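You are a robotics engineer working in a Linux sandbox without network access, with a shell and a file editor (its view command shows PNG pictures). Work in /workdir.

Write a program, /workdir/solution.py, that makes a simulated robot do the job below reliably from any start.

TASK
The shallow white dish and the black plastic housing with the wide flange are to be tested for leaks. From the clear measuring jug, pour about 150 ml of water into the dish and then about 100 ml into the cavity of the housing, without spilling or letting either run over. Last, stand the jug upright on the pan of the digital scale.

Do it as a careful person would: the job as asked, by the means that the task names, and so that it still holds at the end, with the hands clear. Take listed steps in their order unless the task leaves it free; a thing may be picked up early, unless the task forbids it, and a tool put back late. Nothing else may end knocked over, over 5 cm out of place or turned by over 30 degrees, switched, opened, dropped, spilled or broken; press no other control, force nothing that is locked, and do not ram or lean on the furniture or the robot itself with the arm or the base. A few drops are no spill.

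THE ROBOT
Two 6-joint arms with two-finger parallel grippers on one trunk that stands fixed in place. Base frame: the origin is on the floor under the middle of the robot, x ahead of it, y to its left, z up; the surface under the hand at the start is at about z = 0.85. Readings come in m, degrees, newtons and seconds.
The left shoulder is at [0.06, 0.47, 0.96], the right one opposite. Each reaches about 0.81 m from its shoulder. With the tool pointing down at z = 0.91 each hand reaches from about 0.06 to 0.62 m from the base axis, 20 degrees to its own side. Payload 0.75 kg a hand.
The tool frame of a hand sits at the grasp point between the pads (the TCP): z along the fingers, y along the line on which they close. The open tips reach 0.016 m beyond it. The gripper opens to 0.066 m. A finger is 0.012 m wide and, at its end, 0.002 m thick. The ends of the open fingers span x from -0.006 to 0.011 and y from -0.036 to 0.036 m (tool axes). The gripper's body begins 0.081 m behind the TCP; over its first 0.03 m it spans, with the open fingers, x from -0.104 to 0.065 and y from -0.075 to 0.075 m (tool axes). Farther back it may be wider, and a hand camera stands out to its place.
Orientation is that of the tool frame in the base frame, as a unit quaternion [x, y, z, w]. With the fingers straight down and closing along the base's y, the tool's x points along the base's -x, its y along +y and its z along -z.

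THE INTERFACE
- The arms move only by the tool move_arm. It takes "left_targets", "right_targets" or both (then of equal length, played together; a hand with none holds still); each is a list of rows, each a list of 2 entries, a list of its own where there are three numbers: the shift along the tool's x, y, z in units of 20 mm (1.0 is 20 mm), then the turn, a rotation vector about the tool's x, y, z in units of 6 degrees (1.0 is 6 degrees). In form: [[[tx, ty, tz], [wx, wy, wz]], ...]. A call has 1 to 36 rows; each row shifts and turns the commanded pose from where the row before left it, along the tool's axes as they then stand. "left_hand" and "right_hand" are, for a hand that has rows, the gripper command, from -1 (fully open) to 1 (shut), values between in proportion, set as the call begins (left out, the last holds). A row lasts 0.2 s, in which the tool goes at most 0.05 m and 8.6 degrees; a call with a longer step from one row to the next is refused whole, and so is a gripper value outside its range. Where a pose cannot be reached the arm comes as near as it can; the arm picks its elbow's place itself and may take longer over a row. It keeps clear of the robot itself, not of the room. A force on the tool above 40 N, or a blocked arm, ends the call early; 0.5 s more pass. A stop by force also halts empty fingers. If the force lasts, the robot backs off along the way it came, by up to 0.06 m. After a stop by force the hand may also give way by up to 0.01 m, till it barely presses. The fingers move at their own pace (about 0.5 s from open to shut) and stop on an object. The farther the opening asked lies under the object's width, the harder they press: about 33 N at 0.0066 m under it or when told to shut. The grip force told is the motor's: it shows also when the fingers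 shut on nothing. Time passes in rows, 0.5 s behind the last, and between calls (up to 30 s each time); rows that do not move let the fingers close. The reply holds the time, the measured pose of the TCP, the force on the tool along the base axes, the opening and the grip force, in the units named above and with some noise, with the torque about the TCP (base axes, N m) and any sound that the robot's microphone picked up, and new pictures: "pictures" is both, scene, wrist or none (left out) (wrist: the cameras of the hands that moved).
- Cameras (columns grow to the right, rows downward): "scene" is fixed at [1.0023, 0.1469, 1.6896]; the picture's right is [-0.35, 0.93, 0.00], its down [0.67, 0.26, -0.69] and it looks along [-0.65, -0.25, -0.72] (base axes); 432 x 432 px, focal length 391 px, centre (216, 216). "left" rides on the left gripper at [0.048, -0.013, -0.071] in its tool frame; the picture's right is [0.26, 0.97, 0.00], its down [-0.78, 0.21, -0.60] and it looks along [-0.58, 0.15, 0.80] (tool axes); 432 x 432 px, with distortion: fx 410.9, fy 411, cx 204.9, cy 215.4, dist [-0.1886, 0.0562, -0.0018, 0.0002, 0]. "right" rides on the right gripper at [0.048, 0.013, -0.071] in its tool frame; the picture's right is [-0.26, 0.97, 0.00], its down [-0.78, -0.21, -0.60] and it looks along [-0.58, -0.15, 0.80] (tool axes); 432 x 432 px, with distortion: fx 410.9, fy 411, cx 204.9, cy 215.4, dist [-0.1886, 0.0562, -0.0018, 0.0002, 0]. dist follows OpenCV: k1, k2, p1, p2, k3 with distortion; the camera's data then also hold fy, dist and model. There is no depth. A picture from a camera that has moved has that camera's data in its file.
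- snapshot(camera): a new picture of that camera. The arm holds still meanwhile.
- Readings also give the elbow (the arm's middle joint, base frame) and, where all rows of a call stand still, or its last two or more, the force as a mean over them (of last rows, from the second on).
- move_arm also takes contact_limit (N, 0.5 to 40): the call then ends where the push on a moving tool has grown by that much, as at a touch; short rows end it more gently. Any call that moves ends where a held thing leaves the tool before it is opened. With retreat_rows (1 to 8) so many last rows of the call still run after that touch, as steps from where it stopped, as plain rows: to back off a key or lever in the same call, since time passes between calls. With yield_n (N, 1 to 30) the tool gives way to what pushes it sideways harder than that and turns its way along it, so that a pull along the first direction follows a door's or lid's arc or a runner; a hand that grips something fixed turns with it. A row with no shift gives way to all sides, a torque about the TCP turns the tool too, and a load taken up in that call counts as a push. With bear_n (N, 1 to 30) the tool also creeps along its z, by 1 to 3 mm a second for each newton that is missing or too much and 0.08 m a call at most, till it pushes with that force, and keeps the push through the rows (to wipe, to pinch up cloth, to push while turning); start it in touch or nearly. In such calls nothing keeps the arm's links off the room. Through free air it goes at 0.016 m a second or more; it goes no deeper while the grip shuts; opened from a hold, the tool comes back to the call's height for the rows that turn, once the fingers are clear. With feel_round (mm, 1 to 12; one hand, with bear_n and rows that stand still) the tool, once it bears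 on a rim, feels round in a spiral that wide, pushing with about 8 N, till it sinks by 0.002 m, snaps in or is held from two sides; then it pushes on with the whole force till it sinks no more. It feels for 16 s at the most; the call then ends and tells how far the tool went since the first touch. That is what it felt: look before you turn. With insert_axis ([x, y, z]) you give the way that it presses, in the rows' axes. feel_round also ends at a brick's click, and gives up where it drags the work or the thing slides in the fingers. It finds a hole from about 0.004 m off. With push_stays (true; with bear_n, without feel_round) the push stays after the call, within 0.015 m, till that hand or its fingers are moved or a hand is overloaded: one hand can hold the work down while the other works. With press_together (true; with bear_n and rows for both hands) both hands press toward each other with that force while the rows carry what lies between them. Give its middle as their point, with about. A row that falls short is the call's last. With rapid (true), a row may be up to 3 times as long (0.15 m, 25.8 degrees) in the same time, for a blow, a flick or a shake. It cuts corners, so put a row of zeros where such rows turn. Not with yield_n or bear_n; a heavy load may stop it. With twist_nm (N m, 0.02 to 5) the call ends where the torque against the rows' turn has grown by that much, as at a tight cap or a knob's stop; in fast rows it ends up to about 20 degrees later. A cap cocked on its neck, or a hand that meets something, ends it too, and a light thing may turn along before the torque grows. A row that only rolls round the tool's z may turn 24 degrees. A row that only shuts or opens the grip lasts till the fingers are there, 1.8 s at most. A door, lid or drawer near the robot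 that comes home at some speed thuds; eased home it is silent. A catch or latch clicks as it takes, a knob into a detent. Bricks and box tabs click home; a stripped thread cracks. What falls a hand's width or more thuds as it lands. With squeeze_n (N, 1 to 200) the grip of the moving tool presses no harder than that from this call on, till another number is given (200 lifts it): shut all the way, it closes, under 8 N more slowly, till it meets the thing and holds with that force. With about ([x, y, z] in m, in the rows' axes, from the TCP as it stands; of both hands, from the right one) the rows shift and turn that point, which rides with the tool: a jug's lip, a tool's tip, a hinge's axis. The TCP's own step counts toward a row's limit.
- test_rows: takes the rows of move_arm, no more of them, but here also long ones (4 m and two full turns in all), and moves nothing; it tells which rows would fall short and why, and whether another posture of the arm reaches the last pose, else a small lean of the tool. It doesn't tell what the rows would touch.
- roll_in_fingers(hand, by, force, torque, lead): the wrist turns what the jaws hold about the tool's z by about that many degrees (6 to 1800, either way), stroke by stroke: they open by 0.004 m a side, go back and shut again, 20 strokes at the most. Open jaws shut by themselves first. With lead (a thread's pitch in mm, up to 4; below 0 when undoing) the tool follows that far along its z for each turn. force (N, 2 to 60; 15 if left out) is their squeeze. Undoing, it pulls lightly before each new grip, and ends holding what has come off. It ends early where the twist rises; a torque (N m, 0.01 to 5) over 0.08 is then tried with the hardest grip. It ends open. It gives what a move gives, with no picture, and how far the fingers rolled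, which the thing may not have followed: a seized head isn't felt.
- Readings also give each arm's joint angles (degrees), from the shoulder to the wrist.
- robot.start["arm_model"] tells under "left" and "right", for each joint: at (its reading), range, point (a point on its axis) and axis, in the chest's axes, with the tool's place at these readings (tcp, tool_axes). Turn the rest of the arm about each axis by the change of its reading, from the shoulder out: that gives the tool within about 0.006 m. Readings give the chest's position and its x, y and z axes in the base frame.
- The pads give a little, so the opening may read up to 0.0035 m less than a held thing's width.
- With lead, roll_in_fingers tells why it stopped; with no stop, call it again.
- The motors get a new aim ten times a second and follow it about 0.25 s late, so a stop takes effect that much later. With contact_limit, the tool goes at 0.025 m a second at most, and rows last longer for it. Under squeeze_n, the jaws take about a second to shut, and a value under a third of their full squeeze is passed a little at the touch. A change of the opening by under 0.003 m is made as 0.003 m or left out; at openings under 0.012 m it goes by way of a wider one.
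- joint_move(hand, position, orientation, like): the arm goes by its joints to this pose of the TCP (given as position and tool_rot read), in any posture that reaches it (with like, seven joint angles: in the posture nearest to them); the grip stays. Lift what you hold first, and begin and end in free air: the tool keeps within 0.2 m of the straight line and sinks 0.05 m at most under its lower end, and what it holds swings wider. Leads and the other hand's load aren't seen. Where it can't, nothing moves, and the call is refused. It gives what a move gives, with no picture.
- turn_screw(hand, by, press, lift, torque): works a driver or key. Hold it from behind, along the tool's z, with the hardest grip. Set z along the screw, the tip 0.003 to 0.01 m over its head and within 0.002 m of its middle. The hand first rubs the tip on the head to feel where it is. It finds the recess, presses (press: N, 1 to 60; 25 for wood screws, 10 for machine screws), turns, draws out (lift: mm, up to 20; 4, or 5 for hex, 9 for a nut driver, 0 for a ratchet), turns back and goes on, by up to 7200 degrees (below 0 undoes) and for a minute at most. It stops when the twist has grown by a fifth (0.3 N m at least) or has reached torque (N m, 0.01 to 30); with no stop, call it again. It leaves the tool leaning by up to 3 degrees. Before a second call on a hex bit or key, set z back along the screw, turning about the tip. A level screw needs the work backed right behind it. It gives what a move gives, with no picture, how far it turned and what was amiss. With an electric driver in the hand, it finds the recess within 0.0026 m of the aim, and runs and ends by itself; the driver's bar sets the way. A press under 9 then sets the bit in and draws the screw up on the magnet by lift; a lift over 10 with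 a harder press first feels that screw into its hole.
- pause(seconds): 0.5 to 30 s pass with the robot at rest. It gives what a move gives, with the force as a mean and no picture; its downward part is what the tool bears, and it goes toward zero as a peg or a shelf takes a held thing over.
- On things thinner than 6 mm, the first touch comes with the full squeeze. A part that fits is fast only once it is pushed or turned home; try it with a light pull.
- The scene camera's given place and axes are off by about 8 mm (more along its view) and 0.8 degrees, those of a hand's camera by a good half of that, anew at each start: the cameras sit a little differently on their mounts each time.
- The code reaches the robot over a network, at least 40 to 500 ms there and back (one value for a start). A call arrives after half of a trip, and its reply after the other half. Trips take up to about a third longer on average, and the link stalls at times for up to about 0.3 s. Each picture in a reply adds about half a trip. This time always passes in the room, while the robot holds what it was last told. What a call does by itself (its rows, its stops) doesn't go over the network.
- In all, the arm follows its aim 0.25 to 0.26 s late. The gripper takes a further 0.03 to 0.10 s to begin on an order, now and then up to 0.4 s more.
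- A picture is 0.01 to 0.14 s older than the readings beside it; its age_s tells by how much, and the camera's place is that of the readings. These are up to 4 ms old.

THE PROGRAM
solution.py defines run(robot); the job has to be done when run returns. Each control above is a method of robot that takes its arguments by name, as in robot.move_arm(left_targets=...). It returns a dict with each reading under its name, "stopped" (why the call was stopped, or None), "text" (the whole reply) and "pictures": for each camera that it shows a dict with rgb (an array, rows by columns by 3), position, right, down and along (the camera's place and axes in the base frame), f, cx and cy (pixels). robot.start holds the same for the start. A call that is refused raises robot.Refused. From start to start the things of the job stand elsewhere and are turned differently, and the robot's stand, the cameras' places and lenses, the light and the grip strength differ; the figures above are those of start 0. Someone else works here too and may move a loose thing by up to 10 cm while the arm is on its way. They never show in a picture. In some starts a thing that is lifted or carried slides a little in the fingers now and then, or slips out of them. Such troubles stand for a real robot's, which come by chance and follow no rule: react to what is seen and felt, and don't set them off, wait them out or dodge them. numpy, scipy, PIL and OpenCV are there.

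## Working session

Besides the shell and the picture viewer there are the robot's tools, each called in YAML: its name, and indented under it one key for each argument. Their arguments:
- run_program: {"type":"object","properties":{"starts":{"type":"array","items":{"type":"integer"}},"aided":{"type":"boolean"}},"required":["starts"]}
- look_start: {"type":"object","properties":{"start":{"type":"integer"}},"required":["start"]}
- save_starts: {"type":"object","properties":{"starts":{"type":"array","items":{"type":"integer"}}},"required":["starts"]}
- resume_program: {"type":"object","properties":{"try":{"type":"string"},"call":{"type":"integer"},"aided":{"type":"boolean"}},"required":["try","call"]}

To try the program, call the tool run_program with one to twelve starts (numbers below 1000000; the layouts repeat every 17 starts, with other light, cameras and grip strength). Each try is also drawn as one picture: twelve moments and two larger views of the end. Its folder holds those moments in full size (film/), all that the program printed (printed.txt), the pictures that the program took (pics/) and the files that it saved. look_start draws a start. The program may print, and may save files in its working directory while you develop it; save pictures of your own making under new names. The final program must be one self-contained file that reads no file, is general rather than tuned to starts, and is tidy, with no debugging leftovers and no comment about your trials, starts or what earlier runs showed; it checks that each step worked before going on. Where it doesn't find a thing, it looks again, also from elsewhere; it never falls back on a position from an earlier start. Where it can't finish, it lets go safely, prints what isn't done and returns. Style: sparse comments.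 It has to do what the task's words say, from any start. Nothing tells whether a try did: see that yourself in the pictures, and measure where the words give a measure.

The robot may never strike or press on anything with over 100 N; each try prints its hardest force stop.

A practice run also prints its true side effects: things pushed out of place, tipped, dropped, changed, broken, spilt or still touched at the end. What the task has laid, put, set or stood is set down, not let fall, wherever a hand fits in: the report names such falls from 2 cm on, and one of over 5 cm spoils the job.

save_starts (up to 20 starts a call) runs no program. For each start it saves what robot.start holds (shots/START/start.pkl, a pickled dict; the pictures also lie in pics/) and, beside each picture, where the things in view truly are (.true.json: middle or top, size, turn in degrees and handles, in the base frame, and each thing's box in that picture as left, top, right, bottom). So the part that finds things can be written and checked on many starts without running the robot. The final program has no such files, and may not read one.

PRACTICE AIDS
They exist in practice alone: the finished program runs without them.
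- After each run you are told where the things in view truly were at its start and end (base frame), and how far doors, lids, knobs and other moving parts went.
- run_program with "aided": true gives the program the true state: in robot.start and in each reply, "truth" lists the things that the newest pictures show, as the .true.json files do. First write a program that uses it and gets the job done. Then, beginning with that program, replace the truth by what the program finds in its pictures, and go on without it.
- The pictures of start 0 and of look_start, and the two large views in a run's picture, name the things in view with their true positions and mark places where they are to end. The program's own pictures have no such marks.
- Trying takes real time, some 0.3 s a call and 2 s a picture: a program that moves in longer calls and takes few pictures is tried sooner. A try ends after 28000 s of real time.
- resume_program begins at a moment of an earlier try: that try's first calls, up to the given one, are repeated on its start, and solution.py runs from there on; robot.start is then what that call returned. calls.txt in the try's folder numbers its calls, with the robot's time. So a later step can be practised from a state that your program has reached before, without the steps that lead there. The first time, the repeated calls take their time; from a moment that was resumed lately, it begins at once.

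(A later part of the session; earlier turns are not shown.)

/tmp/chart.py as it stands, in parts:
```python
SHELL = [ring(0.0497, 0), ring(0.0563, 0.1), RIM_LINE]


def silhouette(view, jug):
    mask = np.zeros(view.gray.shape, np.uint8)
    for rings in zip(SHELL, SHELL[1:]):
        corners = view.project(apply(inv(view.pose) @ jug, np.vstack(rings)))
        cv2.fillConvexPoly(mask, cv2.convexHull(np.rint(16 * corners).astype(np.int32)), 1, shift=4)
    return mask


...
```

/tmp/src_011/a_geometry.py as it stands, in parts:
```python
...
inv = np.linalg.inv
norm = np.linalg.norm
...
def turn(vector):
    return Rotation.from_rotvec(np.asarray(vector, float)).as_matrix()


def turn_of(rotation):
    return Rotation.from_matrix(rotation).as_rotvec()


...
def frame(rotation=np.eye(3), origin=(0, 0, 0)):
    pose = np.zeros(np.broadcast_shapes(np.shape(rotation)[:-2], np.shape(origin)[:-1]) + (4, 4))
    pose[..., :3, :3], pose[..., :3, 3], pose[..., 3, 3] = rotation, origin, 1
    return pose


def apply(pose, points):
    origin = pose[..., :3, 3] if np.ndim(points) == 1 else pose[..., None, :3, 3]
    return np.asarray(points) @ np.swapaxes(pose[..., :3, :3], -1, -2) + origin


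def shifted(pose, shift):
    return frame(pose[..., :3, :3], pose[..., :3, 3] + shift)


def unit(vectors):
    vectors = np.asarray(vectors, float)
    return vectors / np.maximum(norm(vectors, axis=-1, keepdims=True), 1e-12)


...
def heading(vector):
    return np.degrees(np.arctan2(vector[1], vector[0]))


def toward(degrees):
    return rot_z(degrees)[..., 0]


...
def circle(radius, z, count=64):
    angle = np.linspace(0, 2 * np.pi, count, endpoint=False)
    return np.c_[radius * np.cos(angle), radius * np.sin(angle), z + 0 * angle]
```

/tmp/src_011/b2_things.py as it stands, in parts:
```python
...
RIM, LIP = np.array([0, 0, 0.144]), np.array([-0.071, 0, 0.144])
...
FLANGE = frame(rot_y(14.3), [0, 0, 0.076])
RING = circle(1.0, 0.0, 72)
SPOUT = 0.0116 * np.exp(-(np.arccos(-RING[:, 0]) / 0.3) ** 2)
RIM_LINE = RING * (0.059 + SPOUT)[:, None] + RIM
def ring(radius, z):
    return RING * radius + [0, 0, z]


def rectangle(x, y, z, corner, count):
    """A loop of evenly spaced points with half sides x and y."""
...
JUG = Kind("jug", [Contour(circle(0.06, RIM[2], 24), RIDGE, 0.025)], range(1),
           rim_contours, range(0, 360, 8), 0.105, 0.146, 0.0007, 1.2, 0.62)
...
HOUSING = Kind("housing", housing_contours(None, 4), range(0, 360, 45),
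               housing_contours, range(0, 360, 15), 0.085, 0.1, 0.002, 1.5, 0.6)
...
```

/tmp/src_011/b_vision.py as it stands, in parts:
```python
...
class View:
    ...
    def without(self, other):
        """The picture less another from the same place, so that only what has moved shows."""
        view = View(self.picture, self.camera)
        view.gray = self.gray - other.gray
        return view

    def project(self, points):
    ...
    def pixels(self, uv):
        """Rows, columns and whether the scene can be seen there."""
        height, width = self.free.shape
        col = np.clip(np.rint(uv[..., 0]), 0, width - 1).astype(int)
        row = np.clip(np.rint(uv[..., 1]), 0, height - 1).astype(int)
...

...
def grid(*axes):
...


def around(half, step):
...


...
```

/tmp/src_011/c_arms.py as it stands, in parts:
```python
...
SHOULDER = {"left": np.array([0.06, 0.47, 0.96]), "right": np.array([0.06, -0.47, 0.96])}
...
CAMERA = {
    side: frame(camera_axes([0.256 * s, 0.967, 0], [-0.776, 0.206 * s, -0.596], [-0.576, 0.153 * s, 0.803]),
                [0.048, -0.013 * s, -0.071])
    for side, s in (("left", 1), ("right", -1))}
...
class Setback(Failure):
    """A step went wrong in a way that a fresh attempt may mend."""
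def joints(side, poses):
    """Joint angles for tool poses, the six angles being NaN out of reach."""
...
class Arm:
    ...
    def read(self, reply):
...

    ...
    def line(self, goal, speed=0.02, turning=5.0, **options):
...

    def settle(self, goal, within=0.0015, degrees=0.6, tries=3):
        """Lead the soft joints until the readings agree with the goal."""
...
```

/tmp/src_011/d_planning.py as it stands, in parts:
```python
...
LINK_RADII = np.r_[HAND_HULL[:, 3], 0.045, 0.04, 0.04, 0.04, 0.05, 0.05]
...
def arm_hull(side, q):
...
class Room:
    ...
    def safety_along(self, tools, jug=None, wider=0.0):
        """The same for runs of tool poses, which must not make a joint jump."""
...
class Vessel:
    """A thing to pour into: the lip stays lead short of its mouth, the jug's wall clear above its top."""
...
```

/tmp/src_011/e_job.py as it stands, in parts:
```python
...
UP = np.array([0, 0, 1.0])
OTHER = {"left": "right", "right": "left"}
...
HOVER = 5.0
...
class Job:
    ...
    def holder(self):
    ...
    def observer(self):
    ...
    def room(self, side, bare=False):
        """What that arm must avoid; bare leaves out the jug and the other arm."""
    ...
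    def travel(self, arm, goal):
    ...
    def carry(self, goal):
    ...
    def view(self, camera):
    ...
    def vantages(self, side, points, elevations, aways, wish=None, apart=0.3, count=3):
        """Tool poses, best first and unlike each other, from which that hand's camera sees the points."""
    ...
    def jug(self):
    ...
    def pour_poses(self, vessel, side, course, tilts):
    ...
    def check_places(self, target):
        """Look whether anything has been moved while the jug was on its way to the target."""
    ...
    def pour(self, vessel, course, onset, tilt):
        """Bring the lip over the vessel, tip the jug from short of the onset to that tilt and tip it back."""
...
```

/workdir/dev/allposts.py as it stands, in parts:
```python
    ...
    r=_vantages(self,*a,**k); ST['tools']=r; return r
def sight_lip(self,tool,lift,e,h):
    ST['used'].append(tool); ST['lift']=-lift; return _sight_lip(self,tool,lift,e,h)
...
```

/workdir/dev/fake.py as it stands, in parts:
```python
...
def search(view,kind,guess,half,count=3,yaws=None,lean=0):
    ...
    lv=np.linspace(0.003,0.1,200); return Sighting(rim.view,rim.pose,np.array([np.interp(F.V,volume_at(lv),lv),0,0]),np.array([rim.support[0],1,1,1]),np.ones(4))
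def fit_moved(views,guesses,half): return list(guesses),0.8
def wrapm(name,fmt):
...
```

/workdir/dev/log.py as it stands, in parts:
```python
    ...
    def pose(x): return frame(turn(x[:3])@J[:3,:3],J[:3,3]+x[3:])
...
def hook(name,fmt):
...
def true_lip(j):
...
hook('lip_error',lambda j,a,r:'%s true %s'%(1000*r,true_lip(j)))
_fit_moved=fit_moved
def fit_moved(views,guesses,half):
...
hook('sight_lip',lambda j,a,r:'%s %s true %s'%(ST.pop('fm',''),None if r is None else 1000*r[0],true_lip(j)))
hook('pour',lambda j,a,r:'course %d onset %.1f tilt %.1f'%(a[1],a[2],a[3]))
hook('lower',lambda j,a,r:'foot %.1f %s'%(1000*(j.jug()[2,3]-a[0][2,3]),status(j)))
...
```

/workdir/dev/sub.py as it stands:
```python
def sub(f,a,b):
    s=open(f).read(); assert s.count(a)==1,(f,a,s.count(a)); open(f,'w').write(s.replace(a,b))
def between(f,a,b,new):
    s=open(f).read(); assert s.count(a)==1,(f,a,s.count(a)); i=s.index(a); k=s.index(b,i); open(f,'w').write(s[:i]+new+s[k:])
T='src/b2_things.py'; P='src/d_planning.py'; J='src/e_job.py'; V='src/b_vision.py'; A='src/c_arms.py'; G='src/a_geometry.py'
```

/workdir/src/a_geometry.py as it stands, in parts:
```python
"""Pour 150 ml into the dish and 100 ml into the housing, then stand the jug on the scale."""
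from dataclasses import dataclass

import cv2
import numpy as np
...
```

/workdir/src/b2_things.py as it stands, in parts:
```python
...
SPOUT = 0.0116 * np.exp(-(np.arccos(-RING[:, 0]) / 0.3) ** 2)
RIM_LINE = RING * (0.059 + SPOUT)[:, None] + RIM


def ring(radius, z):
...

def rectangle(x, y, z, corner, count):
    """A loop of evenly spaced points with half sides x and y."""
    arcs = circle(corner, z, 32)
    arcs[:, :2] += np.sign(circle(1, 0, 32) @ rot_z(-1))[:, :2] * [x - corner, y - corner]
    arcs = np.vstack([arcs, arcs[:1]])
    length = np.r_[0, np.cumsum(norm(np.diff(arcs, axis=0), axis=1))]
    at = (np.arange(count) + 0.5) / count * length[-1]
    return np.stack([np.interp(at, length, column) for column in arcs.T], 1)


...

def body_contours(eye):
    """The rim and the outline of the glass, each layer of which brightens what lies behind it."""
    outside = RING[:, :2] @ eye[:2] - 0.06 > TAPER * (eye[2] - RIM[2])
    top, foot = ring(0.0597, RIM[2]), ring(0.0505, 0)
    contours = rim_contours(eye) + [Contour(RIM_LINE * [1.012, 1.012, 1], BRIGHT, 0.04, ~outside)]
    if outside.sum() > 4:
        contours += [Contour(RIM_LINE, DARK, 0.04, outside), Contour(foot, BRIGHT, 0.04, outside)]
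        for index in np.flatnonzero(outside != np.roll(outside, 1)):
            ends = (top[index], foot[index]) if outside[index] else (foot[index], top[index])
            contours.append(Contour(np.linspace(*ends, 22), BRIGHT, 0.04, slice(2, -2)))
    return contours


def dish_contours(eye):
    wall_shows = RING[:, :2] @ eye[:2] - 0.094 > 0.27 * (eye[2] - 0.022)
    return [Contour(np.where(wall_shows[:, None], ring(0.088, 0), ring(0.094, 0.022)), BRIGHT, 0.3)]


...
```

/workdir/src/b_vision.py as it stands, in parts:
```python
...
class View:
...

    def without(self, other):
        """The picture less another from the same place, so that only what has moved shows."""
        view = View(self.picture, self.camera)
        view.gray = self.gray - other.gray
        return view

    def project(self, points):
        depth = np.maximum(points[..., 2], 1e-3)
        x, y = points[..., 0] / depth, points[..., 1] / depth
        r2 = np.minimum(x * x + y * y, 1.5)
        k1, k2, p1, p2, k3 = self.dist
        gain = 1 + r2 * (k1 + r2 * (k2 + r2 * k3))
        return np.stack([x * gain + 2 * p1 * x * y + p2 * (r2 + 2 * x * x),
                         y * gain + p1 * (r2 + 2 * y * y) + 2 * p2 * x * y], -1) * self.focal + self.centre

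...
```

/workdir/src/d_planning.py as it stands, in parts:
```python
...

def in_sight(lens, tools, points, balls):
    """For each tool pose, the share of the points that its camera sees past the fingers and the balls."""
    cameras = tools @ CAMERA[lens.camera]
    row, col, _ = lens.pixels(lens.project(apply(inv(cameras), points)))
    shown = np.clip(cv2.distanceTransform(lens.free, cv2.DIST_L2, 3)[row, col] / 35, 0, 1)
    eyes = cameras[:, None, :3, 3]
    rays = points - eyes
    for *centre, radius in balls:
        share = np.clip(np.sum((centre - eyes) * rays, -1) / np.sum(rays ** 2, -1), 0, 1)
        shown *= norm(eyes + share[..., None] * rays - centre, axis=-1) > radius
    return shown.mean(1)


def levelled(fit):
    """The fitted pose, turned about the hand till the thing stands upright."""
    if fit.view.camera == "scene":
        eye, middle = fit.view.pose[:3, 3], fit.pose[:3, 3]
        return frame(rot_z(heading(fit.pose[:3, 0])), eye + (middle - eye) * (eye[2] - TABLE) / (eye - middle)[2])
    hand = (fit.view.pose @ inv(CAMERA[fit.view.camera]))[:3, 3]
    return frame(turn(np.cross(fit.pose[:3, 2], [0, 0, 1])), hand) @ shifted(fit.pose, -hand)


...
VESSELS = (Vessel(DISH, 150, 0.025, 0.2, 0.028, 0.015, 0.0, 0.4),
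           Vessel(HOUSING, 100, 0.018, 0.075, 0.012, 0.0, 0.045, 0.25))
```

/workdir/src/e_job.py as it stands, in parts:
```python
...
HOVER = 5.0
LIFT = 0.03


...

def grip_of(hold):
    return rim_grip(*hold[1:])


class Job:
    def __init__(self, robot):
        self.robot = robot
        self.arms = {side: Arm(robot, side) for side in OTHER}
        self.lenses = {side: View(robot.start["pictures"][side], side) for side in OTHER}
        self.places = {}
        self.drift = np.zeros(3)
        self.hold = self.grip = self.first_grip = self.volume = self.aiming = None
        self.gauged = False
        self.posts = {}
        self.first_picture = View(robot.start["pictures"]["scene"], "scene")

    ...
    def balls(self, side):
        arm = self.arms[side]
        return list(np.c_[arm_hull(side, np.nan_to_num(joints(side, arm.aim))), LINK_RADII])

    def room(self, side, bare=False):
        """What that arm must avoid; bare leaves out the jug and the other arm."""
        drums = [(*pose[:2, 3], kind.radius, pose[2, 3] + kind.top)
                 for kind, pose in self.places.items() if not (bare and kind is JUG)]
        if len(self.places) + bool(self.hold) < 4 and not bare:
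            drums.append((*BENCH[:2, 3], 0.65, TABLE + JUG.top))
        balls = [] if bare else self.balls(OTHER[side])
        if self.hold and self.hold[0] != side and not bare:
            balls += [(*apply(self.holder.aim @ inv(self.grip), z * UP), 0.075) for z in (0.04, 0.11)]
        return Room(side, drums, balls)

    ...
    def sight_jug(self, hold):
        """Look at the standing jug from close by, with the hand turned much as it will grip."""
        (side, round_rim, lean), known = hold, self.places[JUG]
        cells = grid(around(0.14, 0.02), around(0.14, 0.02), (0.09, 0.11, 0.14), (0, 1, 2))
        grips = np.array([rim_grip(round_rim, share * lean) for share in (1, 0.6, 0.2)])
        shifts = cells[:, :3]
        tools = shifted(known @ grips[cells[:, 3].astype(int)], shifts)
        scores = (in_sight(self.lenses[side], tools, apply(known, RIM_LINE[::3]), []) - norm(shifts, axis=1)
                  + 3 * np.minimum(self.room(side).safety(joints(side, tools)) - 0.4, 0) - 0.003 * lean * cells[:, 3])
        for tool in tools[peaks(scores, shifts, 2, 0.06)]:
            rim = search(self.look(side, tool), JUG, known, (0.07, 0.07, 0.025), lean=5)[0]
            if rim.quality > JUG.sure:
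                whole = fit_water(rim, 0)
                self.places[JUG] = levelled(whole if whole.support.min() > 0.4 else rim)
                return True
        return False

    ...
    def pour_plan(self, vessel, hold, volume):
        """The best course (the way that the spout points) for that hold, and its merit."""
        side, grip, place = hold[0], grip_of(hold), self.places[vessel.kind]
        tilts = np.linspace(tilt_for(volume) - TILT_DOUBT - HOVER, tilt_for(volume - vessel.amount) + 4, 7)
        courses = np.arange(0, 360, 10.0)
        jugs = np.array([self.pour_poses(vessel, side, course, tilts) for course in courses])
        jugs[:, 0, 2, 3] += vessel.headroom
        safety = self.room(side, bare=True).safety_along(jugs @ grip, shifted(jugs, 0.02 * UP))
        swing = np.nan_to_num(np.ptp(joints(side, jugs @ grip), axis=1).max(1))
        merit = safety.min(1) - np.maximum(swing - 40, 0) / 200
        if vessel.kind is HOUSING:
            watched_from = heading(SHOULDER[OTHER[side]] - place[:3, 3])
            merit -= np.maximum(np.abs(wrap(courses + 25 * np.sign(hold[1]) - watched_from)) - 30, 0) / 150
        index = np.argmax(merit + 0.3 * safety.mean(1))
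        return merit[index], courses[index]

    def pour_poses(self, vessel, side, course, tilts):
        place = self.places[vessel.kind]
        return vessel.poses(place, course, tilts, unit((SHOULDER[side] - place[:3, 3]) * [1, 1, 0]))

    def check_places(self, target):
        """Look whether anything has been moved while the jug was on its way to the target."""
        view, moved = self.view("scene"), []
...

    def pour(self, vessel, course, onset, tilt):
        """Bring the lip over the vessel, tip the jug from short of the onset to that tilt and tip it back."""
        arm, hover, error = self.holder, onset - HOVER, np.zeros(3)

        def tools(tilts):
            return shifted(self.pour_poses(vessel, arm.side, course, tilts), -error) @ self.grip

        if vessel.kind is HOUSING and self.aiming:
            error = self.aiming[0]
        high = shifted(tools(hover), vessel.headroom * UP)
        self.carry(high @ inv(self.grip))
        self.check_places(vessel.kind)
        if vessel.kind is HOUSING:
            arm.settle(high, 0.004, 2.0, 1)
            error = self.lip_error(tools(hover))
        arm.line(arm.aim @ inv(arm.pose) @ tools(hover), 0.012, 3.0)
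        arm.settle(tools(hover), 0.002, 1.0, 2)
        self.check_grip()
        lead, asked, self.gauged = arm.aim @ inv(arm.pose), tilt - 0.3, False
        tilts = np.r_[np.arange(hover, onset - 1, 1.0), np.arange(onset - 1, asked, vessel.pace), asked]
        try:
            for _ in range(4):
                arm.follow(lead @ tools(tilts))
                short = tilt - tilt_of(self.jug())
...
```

View /tmp/a.png

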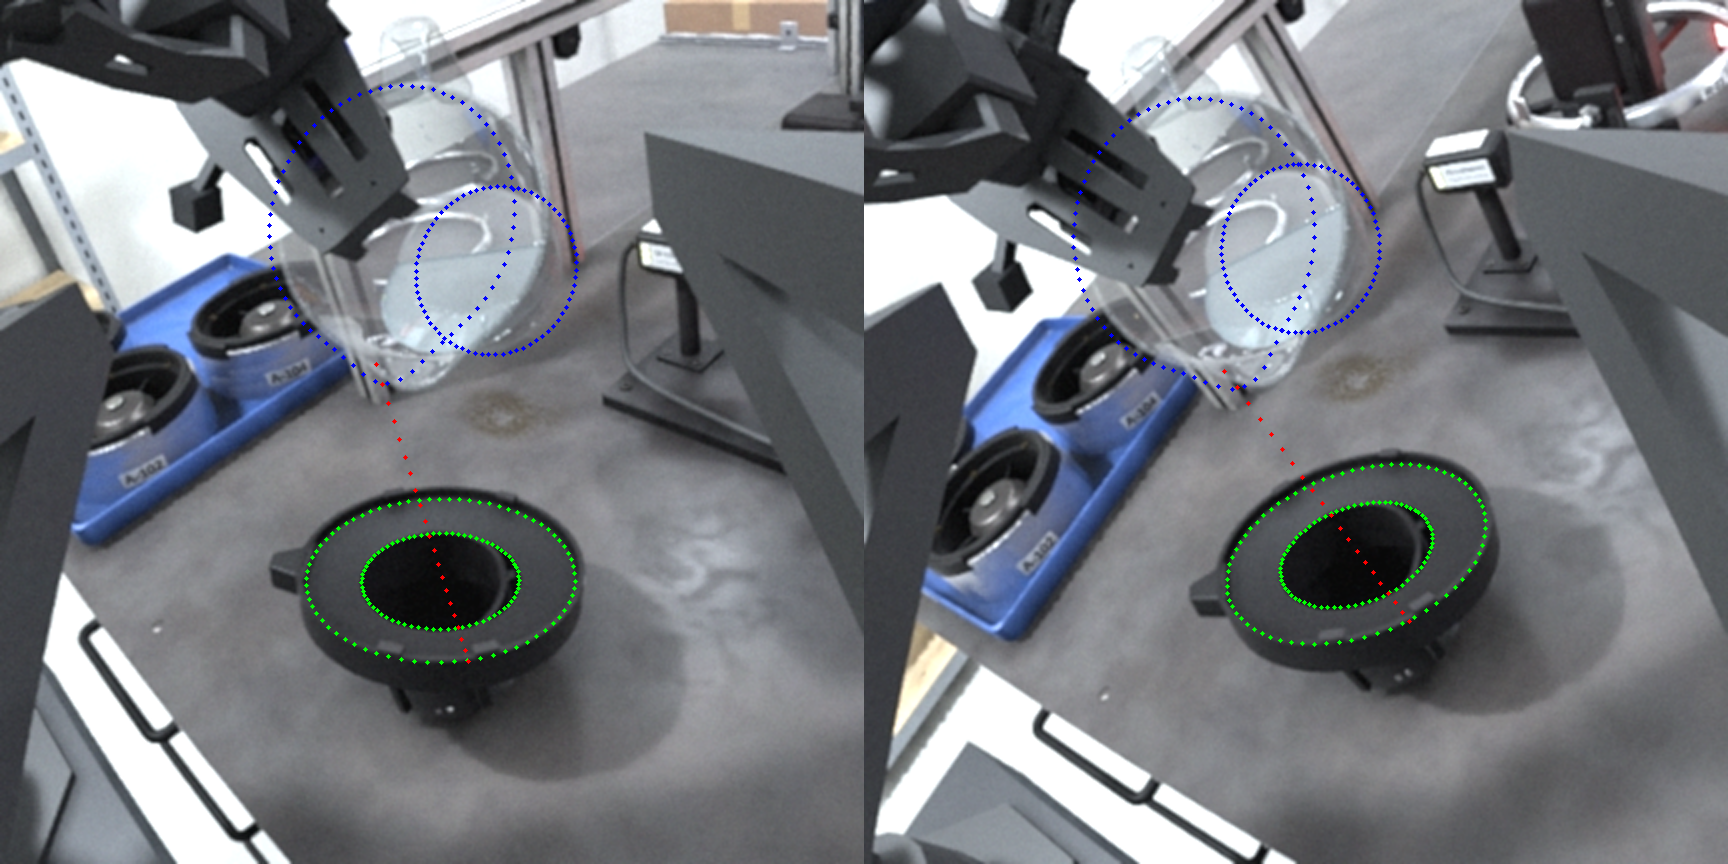

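```bash
cd /workdir; cat > /tmp/ed.py <<'E'
exec(open('dev/sub.py').read())
between(V,'    def without(self','    def project(self','''    def locate(self, points):
        return self.project(apply(inv(self.pose), points))

''')
between(T,'def body_contours','def dish_contours','')
s=open(T).read(); s=s[:s.index('def fit_moved')]+open('/tmp/chart.py').read().split('\n',3)[3]; open(T,'w').write(s)
sub(T,'def rectangle(','SHELL = [ring(0.0497, 0), ring(0.0563, 0.1), RIM_LINE]\n\n\ndef rectangle(')
sub(T,'corners = view.project(apply(inv(view.pose) @ jug, np.vstack(rings)))','corners = view.locate(apply(jug, np.vstack(rings)))')
sub(T,'''RIM_LINE = RING * (0.059 + SPOUT)[:, None] + RIM
''','''RIM_LINE = RING * (0.059 + SPOUT)[:, None] + RIM
NEAR_LIP = RIM_LINE[26:47:2]
''')
between(P,'def in_sight','def levelled','''def unhidden(eyes, points, centres, radii):
    """Whether each point shows to an eye past the balls."""
    rays, balls = points - eyes[..., None, :], centres - eyes[..., None, :]
    dots, lengths = rays @ np.swapaxes(balls, -1, -2), np.sum(rays ** 2, -1)[..., None]
    share = np.clip(dots / lengths, 0, 1)
    return np.all(np.sum(balls ** 2, -1)[..., None, :] + share * (share * lengths - 2 * dots) > radii ** 2, -1)


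def in_sight(lens, tools, points, balls=np.zeros((0, 4))):
    """For each tool pose, the share of the points that its camera sees past the fingers and the balls."""
    cameras = tools @ CAMERA[lens.camera]
    row, col, _ = lens.pixels(lens.project(apply(inv(cameras), points)))
    shown = np.clip(cv2.distanceTransform(lens.free, cv2.DIST_L2, 3)[row, col] / 35, 0, 1)
    return np.mean(shown * unhidden(cameras[:, :3, 3], points, balls[:, :3], balls[:, 3]), 1)


''')
sub(P,'Vessel(HOUSING, 100, 0.018, 0.075, 0.012, 0.0, 0.045, 0.25)','Vessel(HOUSING, 100, 0.012, 0.075, 0.012, 0.0, 0.03, 0.25)')
sub(J,'apply(known, RIM_LINE[::3]), [])','apply(known, RIM_LINE[::3]))')
sub(J,'''        return list(np.c_[arm_hull(side, np.nan_to_num(joints(side, arm.aim))), LINK_RADII])''','''        return np.c_[arm_hull(side, np.nan_to_num(joints(side, arm.aim))), LINK_RADII]''')
sub(J,'balls = [] if bare else self.balls(OTHER[side])','balls = [] if bare else list(self.balls(OTHER[side]))')
sub(J,'LIFT = 0.03\n','''LIP_ERRORS = grid(*[around(0.06, 0.002)] * 3)
''')
sub(J,'def grip_of(hold):','''def step_back(course):
    return 0.015 * UP - 0.045 * toward(course)


def grip_of(hold):''')
between(J,'        jugs[:, 0, 2, 3] += vessel.headroom','        index = np.argmax(merit + 0.3','''        if vessel.kind is HOUSING:
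            backed = shifted(jugs[:, 0], step_back(courses) + vessel.headroom * UP)
            jugs = np.concatenate([backed[:, None], jugs], 1)
        q = joints(side, jugs @ grip)
        safety = self.room(side, bare=True).safety_along(jugs @ grip, shifted(jugs, 0.02 * UP))
        merit = safety.min(1) - np.maximum(np.nan_to_num(np.ptp(q, axis=1).max(1)) - 40, 0) / 200
        if vessel.kind is HOUSING:
            watcher = place[:3, 3] + 0.28 * toward(heading(SHOULDER[OTHER[side]] - place[:3, 3])) + 0.33 * UP
            for eye in (watcher, self.first_picture.pose[:3, 3]):
                shown = unhidden(eye, apply(jugs, NEAR_LIP), arm_hull(side, np.nan_to_num(q)), LINK_RADII + 0.015)
                merit -= 0.4 * (1 - shown.mean((1, 2)))
''')
between(J,'    def sight_lip(','    def pour(self','''    def housing_skew(self, views):
        """What takes the places that the arm knows to those that a camera sees, going by the housing; or None."""
        known, fixed = self.places[HOUSING], views[0].camera == "scene"
        guess, half = (shifted(known, self.drift), (0.01, 0.01, 0)) if fixed else (known, (0.06, 0.06, 0.04))
        fit = max((search(view, HOUSING, guess, half, 2, lean=5 * (not fixed))[0] for view in views),
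                  key=lambda fit: fit.quality)
        known, seen = known @ FLANGE, fit.pose @ FLANGE
        lean = np.zeros(3) if fixed else np.cross(known[:3, 2], seen[:3, 2])
        if fit.quality < (0.5 if fixed else 0.7) or norm(lean) > 0.17:
            return None
        return frame(turn(lean), seen[:3, 3]) @ frame(origin=-known[:3, 3])

    def sight_lip(self, course, expected):
        """For each camera that can tell, its line of sight and how well each of LIP_ERRORS suits its pictures."""
        arm, pictures, jugs, sightings = self.holder, [], [], []
        for way in (1, -1):
            arm.line(shifted(arm.aim, way * step_back(course)), 0.012)
            pictures.append([self.view(camera) for camera in ("scene", self.observer.side)])
            jugs.append(shifted(self.jug(), expected))
        lip, hand = apply(jugs[1], LIP), arm_hull(arm.side, np.nan_to_num(joints(arm.side, arm.pose))) + expected
        for views in zip(*pictures):
            skew = self.housing_skew(views)
            if skew is not None:
                chart = lip_chart(views, skew @ jugs, np.c_[apply(skew, hand), LINK_RADII + 0.008])
                places = views[1].locate(apply(skew, lip + LIP_ERRORS))
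                sightings.append((unit(apply(skew, lip) - views[1].pose[:3, 3]),
                                  map_coordinates(chart, places.T[::-1], order=1)))
        return sightings

    def lip_error(self, course, expected):
        """How far the lip truly lies off its read place, where two lines of sight meet."""
        lip, balls = apply(shifted(self.jug(), expected), NEAR_LIP), self.balls(self.holder.side)
        flange = apply(self.places[HOUSING] @ FLANGE, circle(0.07, 0, 12))
        scene = unit(self.first_picture.pose[:3, 3] - lip.mean(0))

        def wish(ways):
            shown = unhidden(flange.mean(0) + 0.035 * UP + 0.36 * ways, lip, balls[:, :3], balls[:, 3] + 0.02)
            return 2 * shown.mean(1) - 3 * np.maximum(ways @ scene - 0.4, 0)

        sightings = []
        for tool in self.vantages(self.observer.side, np.vstack([lip, flange]), (42, 50, 34, 58), (0.36, 0.33, 0.42),
                                  wish, 0.45):
            self.travel(self.observer, tool)
            sightings += self.sight_lip(course, expected)
            meetings = []
            for (ray, scores), (other_ray, other_scores) in combinations(sightings, 2):
                index = np.argmax(scores + other_scores)
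                both = scores[index], other_scores[index]
                if ray @ other_ray < 0.85 and min(both) > 0.45 and scores.max() + other_scores.max() < sum(both) + 0.15:
                    meetings.append((sum(both), index))
            if meetings:
                return expected + LIP_ERRORS[max(meetings)[1]]
        raise Setback("the lip could not be made out over the housing")

    def aim_lip(self, course, above):
        """Bring the lip to where it would be with the tool above the housing, till a fresh look confirms it."""
        arm = self.holder
        for _ in range(4):
            arm.settle(shifted(above, -self.aiming), 0.003, 1.5, 1)
            expected, self.aiming = self.aiming, self.lip_error(course, self.aiming)
            if norm(self.aiming - expected) < 0.01:
                return
        raise Setback("the lip could not be brought over the housing")

''')
between(J,'        arm, hover, error = self.holder','        arm.line(arm.aim @ inv(arm.pose) @ tools(hover)','''        arm, hover = self.holder, onset - HOVER

        def tools(tilts):
            return shifted(self.pour_poses(vessel, arm.side, course, tilts), -self.aiming) @ self.grip

        above = shifted(tools(hover), vessel.headroom * UP)
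        self.carry(above @ inv(self.grip))
        self.check_places(vessel.kind)
        if vessel.kind is HOUSING:
            self.aim_lip(course, shifted(above, self.aiming))
''')
sub(J,'                        self.aiming = None\n','                        self.aiming = np.zeros(3)\n')
sub(G,'from dataclasses import dataclass\n','from dataclasses import dataclass\nfrom itertools import combinations\n')
L='dev/log.py'
between(L,'_fit_moved=fit_moved',"hook('pour'",'''_chart=lip_chart
def lip_chart(views,jugs,hand):
    C=_chart(views,jugs,hand); EV.append(dict(n=ST['n'],call='chart',cam=views[0].camera,jugs=jugs,hand=hand)); return C
hook('housing_skew',lambda j,a,r:'%s %s'%(a[0][0].camera,None if r is None else np.degrees(turn_of(r[:3,:3]))))
def _sl(j,a,r):
    EV.append(dict(n=ST['n'],call='sight',expected=a[1],true=true_lip(j),jug=j.jug(),known=j.places[HOUSING]))
    s=' '.join('az %.0f el %.0f s %.2f'%(heading(ray),-np.degrees(np.arcsin(ray[2])),sc.max()) for ray,sc in r)
    if len(r)==2: k=np.argmax(r[0][1]+r[1][1]); s+=' | joint %.2f %.2f cos %.2f'%(r[0][1][k],r[1][1][k],r[0][0]@r[1][0])
    return s
hook('sight_lip',_sl)
''')
E
python3 /tmp/ed.py; cat dev/fake.py dev/dry.sh dev/build.sh
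```

```text
# kinematic dry run with truth-based sightings
import pickle,json,sys,time,os,builtins
exec(open('/workdir/dev/lib.py').read())
for f in ('c_arms','d_planning','e_job'): exec(compile(open(f'/workdir/src/{f}.py').read(),f,'exec'))
class Fake:
    class Refused(Exception): pass
    def __init__(s,n,seed=0,move=0):
        s.start=pickle.load(open(f'/workdir/shots/{n}/start.pkl','rb')); T=start_truth(n); s.rng=np.random.default_rng(seed)
        s.P={K:truth_of(T,K.name) for K in (JUG,DISH,HOUSING,SCALE)}; s.t=0; s.held=None; s.pics=0; s.V=330; s.got={DISH:0,HOUSING:0}; s.calls=0; s.worst=9
        s.T={h:frame(Rotation.from_quat(s.start[h+'_tool_rot']).as_matrix(),s.start[h+'_position']) for h in('left','right')}
        s.w={'left':.066,'right':.066}; s.press=0; s.err=s.rng.normal(2,1.5); s.log=[]
    def reply(s):
        r=dict(stopped=None,text='',time_s=s.t,pictures=s.start['pictures']); s.calls+=1
        for h,T in s.T.items():
            T=shifted(T,s.press*UP) if s.held and s.held[0]==h else T
            r.update({h+'_tool_rot':Rotation.from_matrix(T[:3,:3]).as_quat(),h+'_position':T[:3,3],h+'_gripper_width':s.w[h],h+'_force':[0,0,0],h+'_grip_force':0})
        return r
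    def snapshot(s,camera):
        s.t+=0.5; s.pics+=1; r=s.reply(); p=dict(s.start['pictures'][camera])
        if camera!='scene':
            C=s.T[camera]@CAMERA[camera]; p.update(position=C[:3,3],right=C[:3,0],down=C[:3,1],along=C[:3,2])
        r['pictures']={camera:p}; return r
    def pause(s,seconds): s.t+=seconds+0.4; return s.reply()
    def move_arm(s,**k):
        for h in s.T:
            if h+'_hand' in k:
                if k[h+'_hand']>0.9: s.held=(h,inv(s.T[h])@s.P[JUG]); s.w[h]=0.003
                else:
                    s.w[h]=0.033*(1-k[h+'_hand'])
                    if s.held and s.held[0]==h: s.held=None; s.press=0
            rows=k.get(h+'_targets',[]); assert len(rows)<=36
            for t,w in rows:
                assert norm(t)<=2.5 and norm(w)*6<=8.6,(t,w)
                s.T[h]=s.T[h]@frame(turn(np.radians(w)*6),np.array(t)*0.02); s.t+=0.2
                q=joints(h,s.T[h])
                if not (np.all(q>=LOWEST) and np.all(q<=HIGHEST)): print('LIMIT',h,q)
                if s.held and s.held[0]==h:
                    J=s.T[h]@s.held[1]; x,y=J[:2,3]; floor=PLATE if x<0.21 else 0.868 if norm(J[:2,3]-s.P[SCALE][:2,3])<0.1 else TABLE
                    s.press=max(0,floor-J[2,3]); s.P[JUG]=J=shifted(J,s.press*UP)
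                    keep=np.interp(angle_between(J[:3,2],UP)-s.err,TILTS,KEPT)
                    if keep<s.V:
                        K=min(s.got,key=lambda K:norm(apply(J,LIP)[:2]-s.P[K][:2,3])); s.got[K]+=s.V-keep; s.V=keep
                        if norm(apply(J,LIP)[:2]-s.P[K][:2,3])>0.045: print('SPILL')
        s.t+=0.9; return s.reply()
def search(view,kind,guess,half,count=3,yaws=None,lean=0):
    P=F.P[kind]; pts=apply(inv(view.pose)@P,circle(min(kind.radius,0.09) if kind is not JUG else 0.06,kind.top if kind is not HOUSING else 0.076,24)); seen=(view.pixels(view.project(pts))[2]&(pts[:,2]>0)).mean()
    ok=np.all(np.abs(P[:2,3]-guess[:2,3])<np.array(half[:2])+0.01) and seen>0.2
    return [Sighting(view,P.copy() if ok else guess,np.zeros(0),np.array([0.9 if ok else 0.2]),np.array([seen]))]
def fit_water(rim,sd):
    lv=np.linspace(0.003,0.1,200); return Sighting(rim.view,rim.pose,np.array([np.interp(F.V,volume_at(lv),lv),0,0]),np.array([rim.support[0],1,1,1]),np.ones(4))
def fit_moved(views,guesses,half): return list(guesses),0.8
def wrapm(name,fmt):
    f=getattr(Job,name)
    def g(self,*a,**k):
        r=f(self,*a,**k); F.log.append(fmt(self,a,r)); return r
    setattr(Job,name,g)
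wrapm('pick',lambda j,a,r:'pick(%s%d/%d)'%(a[0][0][0],*a[0][1:]))
wrapm('pour',lambda j,a,r:'pour(c%d m%.2f)'%(a[1],j.pour_plan(a[0],j.hold,j.volume)[0]) if not any(l.startswith('pour(c%d'%a[1]) for l in F.log) else 'p')
wrapm('set_down',lambda j,a,r:'down')
_route=route
def route(start,goals,spread,safety):
    c=_route(start,goals,spread,safety)
    if c is None: F.log.append('NOROUTE')
    else:
        m=safety(bezier(c,np.linspace(0,1,50))).min()
        if m<0.2: F.log.append('[%s %.2f@%d]'%('/'.join(f.function for f in __import__('inspect').stack()[2:4]),m,2*np.argmin(safety(bezier(c,np.linspace(0,1,50))))))
    return c
if __name__=='__main__':
    for n in sys.argv[1:]:
        F=Fake(n,int(n)); t=time.time(); out=[]; print=lambda *a:out.append(' '.join(map(str,a))); run(F); print=builtins.print
        print(n,' '.join(F.log),'|',' '.join(dict.fromkeys(out)),'| t %.0f pics %d calls %d cpu %.0f'%(F.t,F.pics,F.calls,time.time()-t),flush=True)
cd /workdir; (python dev/fake.py 0 1 2 3 4 5 6 7 8 > /tmp/o1 2>&1 & python dev/fake.py 9 10 11 12 13 14 15 16 > /tmp/o2 2>&1; wait); cat /tmp/o1 /tmp/o2
#!/bin/bash
cd /workdir; cat src/a_geometry.py src/b_vision.py src/b2_things.py src/c_arms.py src/d_planning.py src/e_job.py "$@" > solution.py
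```

```bash
cd /workdir; python3 - <<'E'
exec(open('dev/sub.py').read())
sub('dev/fake.py','def fit_moved(views,guesses,half): return list(guesses),0.8\n','''def lip_chart(views,jugs,hand):
    c=views[1].locate(apply(F.P[JUG],LIP)); r,k=np.indices((432,432)); vis=unhidden(views[1].pose[:3,3],apply(jugs[1],NEAR_LIP),hand[:,:3],hand[:,3]+0.007).mean()
    ray=unit(apply(jugs[1],LIP)-views[1].pose[:3,3])
    if not any(l.startswith(views[1].camera[0]+':') for l in F.log): F.log.append('%s:%.1f/f%.1f/e%d'%(views[1].camera[0],vis,-ray@jugs[1][:3,2],-np.degrees(np.arcsin(ray[2]))))
    return 0.8*vis*np.exp(-((k-c[0])**2+(r-c[1])**2)/400)
''')
E
sh dev/dry.sh | sed 's/dish: //; s/housing: //' | cut -c1-260
```

```text
0 pick(r35/24) pour(c310 m0.82) p down pick(l-35/0) s:0.8/f0.8/e45 r:0.9/f-0.2/e36 pour(c40 m0.84) p down pick(r-35/0) | 150 ml 93 ml Done. | t 315 pics 41 calls 142 cpu 3
1 pick(r35/0) pour(c290 m0.95) p down pick(l-35/0) s:0.7/f0.7/e51 r:1.0/f-0.3/e27 pour(c40 m0.80) p p down pick(r-35/0) | 150 ml 100 ml Done. | t 363 pics 49 calls 163 cpu 4
2 pick(r-35/12) pour(c110 m1.00) p down pick(l-35/0) s:1.0/f0.6/e40 r:0.8/f-0.4/e28 pour(c40 m0.90) p p down pick(r-35/0) | 150 ml 100 ml Done. | t 359 pics 49 calls 163 cpu 4
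3 pick(r-35/12) [look/measure -0.01@0] pour(c110 m1.00) p p down pick(l35/0) s:0.5/f0.1/e62 r:1.0/f0.9/e34 pour(c240 m0.78) p p down pick(r-35/0) | 150 ml 100 ml Done. | t 425 pics 65 calls 198 cpu 4
4 pick(r35/12) pour(c300 m0.70) p down pick(l-35/0) s:1.0/f0.6/e36 r:0.9/f-0.2/e36 pour(c40 m0.91) p down pick(r-35/0) | 150 ml 100 ml Done. | t 328 pics 41 calls 143 cpu 3
5 pick(r35/12) pour(c300 m1.00) p down pick(l-35/0) s:1.0/f0.4/e35 r:0.8/f-0.4/e28 pour(c50 m0.90) p | 150 ml 100 ml Done. | t 287 pics 38 calls 126 cpu 3
6 pick(r-35/12) pour(c130 m0.86) p p down pick(l-35/0) s:0.7/f0.8/e51 r:1.0/f-0.2/e27 pour(c30 m0.82) p p down pick(r-35/0) | 150 ml 100 ml Done. | t 387 pics 53 calls 177 cpu 5
7 pick(r-35/24) down pick(r57/35) pour(c320 m1.00) p down pick(l-35/0) s:1.0/f0.3/e29 r:0.8/f-0.4/e28 pour(c50 m0.85) p down pick(r-35/0) | 150 ml 95 ml Done. | t 357 pics 44 calls 162 cpu 4
8 pick(r35/0) pour(c300 m0.95) p down pick(l-35/0) s:0.8/f0.8/e45 r:0.9/f-0.2/e36 pour(c40 m0.82) p down pick(r-35/0) | 150 ml 100 ml Done. | t 324 pics 41 calls 143 cpu 3
9 pick(r-35/24) pour(c120 m0.68) p down pick(l35/0) s:0.7/f0.2/e56 r:1.0/f1.0/e34 pour(c240 m0.85) p down pick(r-35/0) | 150 ml 100 ml Done. | t 315 pics 41 calls 142 cpu 3
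10 pick(r-57/35) [look/measure -0.92@0] pour(c110 m0.69) p down pick(l-35/0) s:1.0/f0.6/e38 r:1.0/f-0.3/e27 pour(c40 m0.92) p down pick(r-35/0) | 150 ml 100 ml Done. | t 317 pics 41 calls 143 cpu 4
11 pick(r-35/12) [look/measure -1.29@0] pour(c100 m0.86) p down pick(l-35/12) s:0.8/f0.8/e51 r:0.9/f-0.4/e28 pour(c30 m0.82) p down pick(r-35/0) | 150 ml 94 ml Done. | t 313 pics 41 calls 142 cpu 3
12 pick(r35/12) pour(c290 m0.72) p down pick(l-35/0) s:1.0/f0.5/e29 r:0.7/f-0.3/e36 pour(c40 m0.94) p | 150 ml 95 ml Done. | t 283 pics 38 calls 124 cpu 3
13 pick(r-35/12) pour(c130 m0.78) p p down pick(l35/0) s:0.6/f0.1/e58 r:1.0/f0.9/e34 pour(c240 m0.82) p p | 150 ml 100 ml Done. | t 355 pics 50 calls 160 cpu 4
14 pick(r57/35) pour(c310 m0.47) p down pick(l-35/0) s:1.0/f0.7/e34 r:0.9/f-0.2/e36 pour(c40 m0.92) p p down pick(r-35/0) | 143 ml 100 ml Done. | t 365 pics 49 calls 164 cpu 4
15 pick(r57/35) pour(c310 m0.68) p down pick(l-35/0) s:0.8/f-0.1/e38 r:0.5/f-0.4/e28 down | 150 ml again: the lip could not be made out over the housing Not done (too many attempts): pouring into the housing, standing the jug on the scale | t 913 pics 216 call
16 pick(r35/0) pour(c290 m0.63) p down pick(l-35/12) s:0.9/f0.4/e41 r:0.9/f-0.2/e27 pour(c30 m0.90) p down pick(r-35/0) | 150 ml 100 ml Done. | t 323 pics 41 calls 142 cpu 3
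```

```bash
cd /workdir; cat > /tmp/ed.py <<'E'
exec(open('dev/sub.py').read())
sub(P,'def levelled(fit):','''def lip_shows(eyes, jugs, hulls):
    """From 0 to 1, how well the lip shows past the arm that holds the jug and past the jug's own wall."""
    ahead = np.sum(unit(eyes - apply(jugs, LIP)) * jugs[..., :3, 2], -1)
    return unhidden(eyes, apply(jugs, NEAR_LIP), hulls, LINK_RADII + 0.015).mean(-1) * np.clip(0.5 + 2.5 * ahead, 0, 1)


def levelled(fit):''')
between(J,'            watcher = place','        index = np.argmax(merit + 0.3','''            inward = heading(SHOULDER[OTHER[side]] - place[:3, 3])
            watchers = place[:3, 3] + 0.29 * toward(inward + np.array([-25, 0, 25])) + 0.33 * UP
            hulls = arm_hull(side, np.nan_to_num(q))
            for eyes in (watchers, [self.first_picture.pose[:3, 3]]):
                merit -= 0.5 * (1 - np.max([lip_shows(eye, jugs, hulls).mean(1) for eye in eyes], 0))
''')
between(J,'        lip, balls = apply(shifted(self.jug(), expected)','        sightings = []\n        for tool in self.vantages','''        jug, hull = shifted(self.jug(), expected), self.balls(self.holder.side)[:, :3] + expected
        points = np.vstack([apply(jug, NEAR_LIP), apply(self.places[HOUSING] @ FLANGE, circle(0.07, 0, 12))])
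        scene = unit(self.first_picture.pose[:3, 3] - points.mean(0))

        def wish(ways):
            return 2 * lip_shows(points.mean(0) + 0.36 * ways, jug, hull) - 3 * np.maximum(ways @ scene - 0.4, 0)

''')
sub(J,'''self.vantages(self.observer.side, np.vstack([lip, flange]), (42, 50, 34, 58), (0.36, 0.33, 0.42),
                                  wish, 0.45):''','''self.vantages(self.observer.side, points, (42, 50, 34, 58), (0.36, 0.33, 0.42), wish, 0.45):''')
E
python3 /tmp/ed.py; sh dev/dry.sh | sed 's/dish: //; s/housing: //' | cut -c1-260
```

```text
0 pick(r35/24) pour(c310 m0.82) p down pick(l35/0) s:0.8/f0.2/e46 r:1.0/f1.0/e34 pour(c240 m0.76) p down pick(r-35/0) | 150 ml 93 ml Done. | t 319 pics 41 calls 143 cpu 3
1 pick(r35/0) pour(c290 m0.95) p down pick(l35/0) s:0.8/f0.3/e51 r:1.0/f1.0/e34 pour(c230 m0.82) p p down pick(r-35/0) | 150 ml 100 ml Done. | t 360 pics 49 calls 164 cpu 4
2 pick(r-35/12) pour(c110 m1.00) p down pick(l35/0) s:0.9/f0.3/e40 r:1.0/f1.0/e34 pour(c230 m0.88) p p down pick(r-35/0) | 150 ml 100 ml Done. | t 350 pics 49 calls 163 cpu 4
3 pick(r-35/12) [look/measure -0.01@0] pour(c110 m1.00) p p down pick(l35/0) s:0.5/f0.1/e62 r:1.0/f0.9/e34 pour(c240 m0.59) p p down pick(r-35/0) | 150 ml 100 ml Done. | t 438 pics 65 calls 200 cpu 4
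4 pick(r35/12) pour(c300 m0.70) p down pick(l-35/0) s:0.7/f0.3/e36 r:1.0/f1.0/e34 pour(c240 m0.82) p down pick(r-35/0) | 150 ml 100 ml Done. | t 352 pics 41 calls 147 cpu 3
5 pick(r35/12) pour(c300 m1.00) p down pick(l35/0) s:1.0/f0.5/e35 r:1.0/f0.9/e34 pour(c250 m0.95) p | 150 ml 100 ml Done. | t 297 pics 38 calls 127 cpu 3
6 pick(r-35/12) pour(c130 m0.86) p p down pick(l35/0) s:0.7/f0.2/e51 r:1.0/f1.0/e34 pour(c230 m0.71) p p down pick(r-35/0) | 150 ml 100 ml Done. | t 380 pics 53 calls 177 cpu 4
7 pick(r-35/24) down pick(r57/35) pour(c320 m1.00) p down pick(l-35/0) s:1.0/f0.3/e29 r:0.5/f-0.4/e28 pour(c50 m0.48) p down pick(r-35/0) | 150 ml 95 ml Done. | t 368 pics 48 calls 169 cpu 3
8 pick(r35/0) pour(c300 m0.95) p down pick(l35/0) s:0.8/f0.2/e46 r:1.0/f1.0/e34 pour(c240 m0.72) p down pick(r-35/0) | 150 ml 100 ml Done. | t 328 pics 41 calls 144 cpu 3
9 pick(r-35/24) pour(c120 m0.68) p down pick(l35/0) s:0.6/f0.3/e56 r:1.0/f1.0/e34 pour(c250 m0.76) p down pick(r-35/0) | 150 ml 100 ml Done. | t 315 pics 41 calls 142 cpu 3
10 pick(r-57/35) [look/measure -0.92@0] pour(c110 m0.69) p down pick(l35/0) s:1.0/f0.3/e39 r:1.0/f1.0/e34 pour(c240 m0.89) p down pick(r-35/0) | 150 ml 100 ml Done. | t 315 pics 41 calls 142 cpu 3
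11 pick(r-35/12) [look/measure -1.29@0] pour(c100 m0.86) p down pick(l35/24) s:0.9/f0.5/e51 r:1.0/f1.0/e26 pour(c250 m0.82) p down pick(r-35/0) | 150 ml 94 ml Done. | t 307 pics 41 calls 142 cpu 3
12 pick(r35/12) pour(c290 m0.72) p down pick(l35/0) s:1.0/f0.4/e29 r:1.0/f1.0/e34 pour(c240 m0.97) p | 150 ml 95 ml Done. | t 293 pics 38 calls 125 cpu 3
13 pick(r-35/12) pour(c130 m0.78) p p down pick(l35/0) s:0.6/f0.1/e58 r:1.0/f1.0/e34 pour(c240 m0.62) p p | 150 ml 100 ml Done. | t 355 pics 50 calls 160 cpu 4
14 pick(r57/35) pour(c310 m0.47) p down pick(l35/0) s:1.0/f0.2/e34 r:1.0/f1.0/e34 pour(c240 m0.88) p p down pick(r-35/0) | 143 ml 100 ml Done. | t 375 pics 49 calls 165 cpu 4
15 pick(r57/35) pour(c310 m0.68) p down pick(l35/0) s:1.0/f0.6/e38 r:1.0/f1.0/e27 pour(c210 m0.98) p | 150 ml 100 ml Done. | t 274 pics 38 calls 125 cpu 3
16 pick(r35/0) pour(c290 m0.63) p down pick(l35/12) s:0.9/f0.7/e41 r:1.0/f0.9/e26 pour(c240 m0.78) p down pick(r-35/0) | 150 ml 100 ml Done. | t 317 pics 41 calls 142 cpu 3
```

```bash
cd /workdir; dev/build.sh dev/log.py; python3 -c "import ast;ast.parse(open('solution.py').read())"; python3 -m pyflakes solution.py 2>/dev/null | head
```

```text
(no output)
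```

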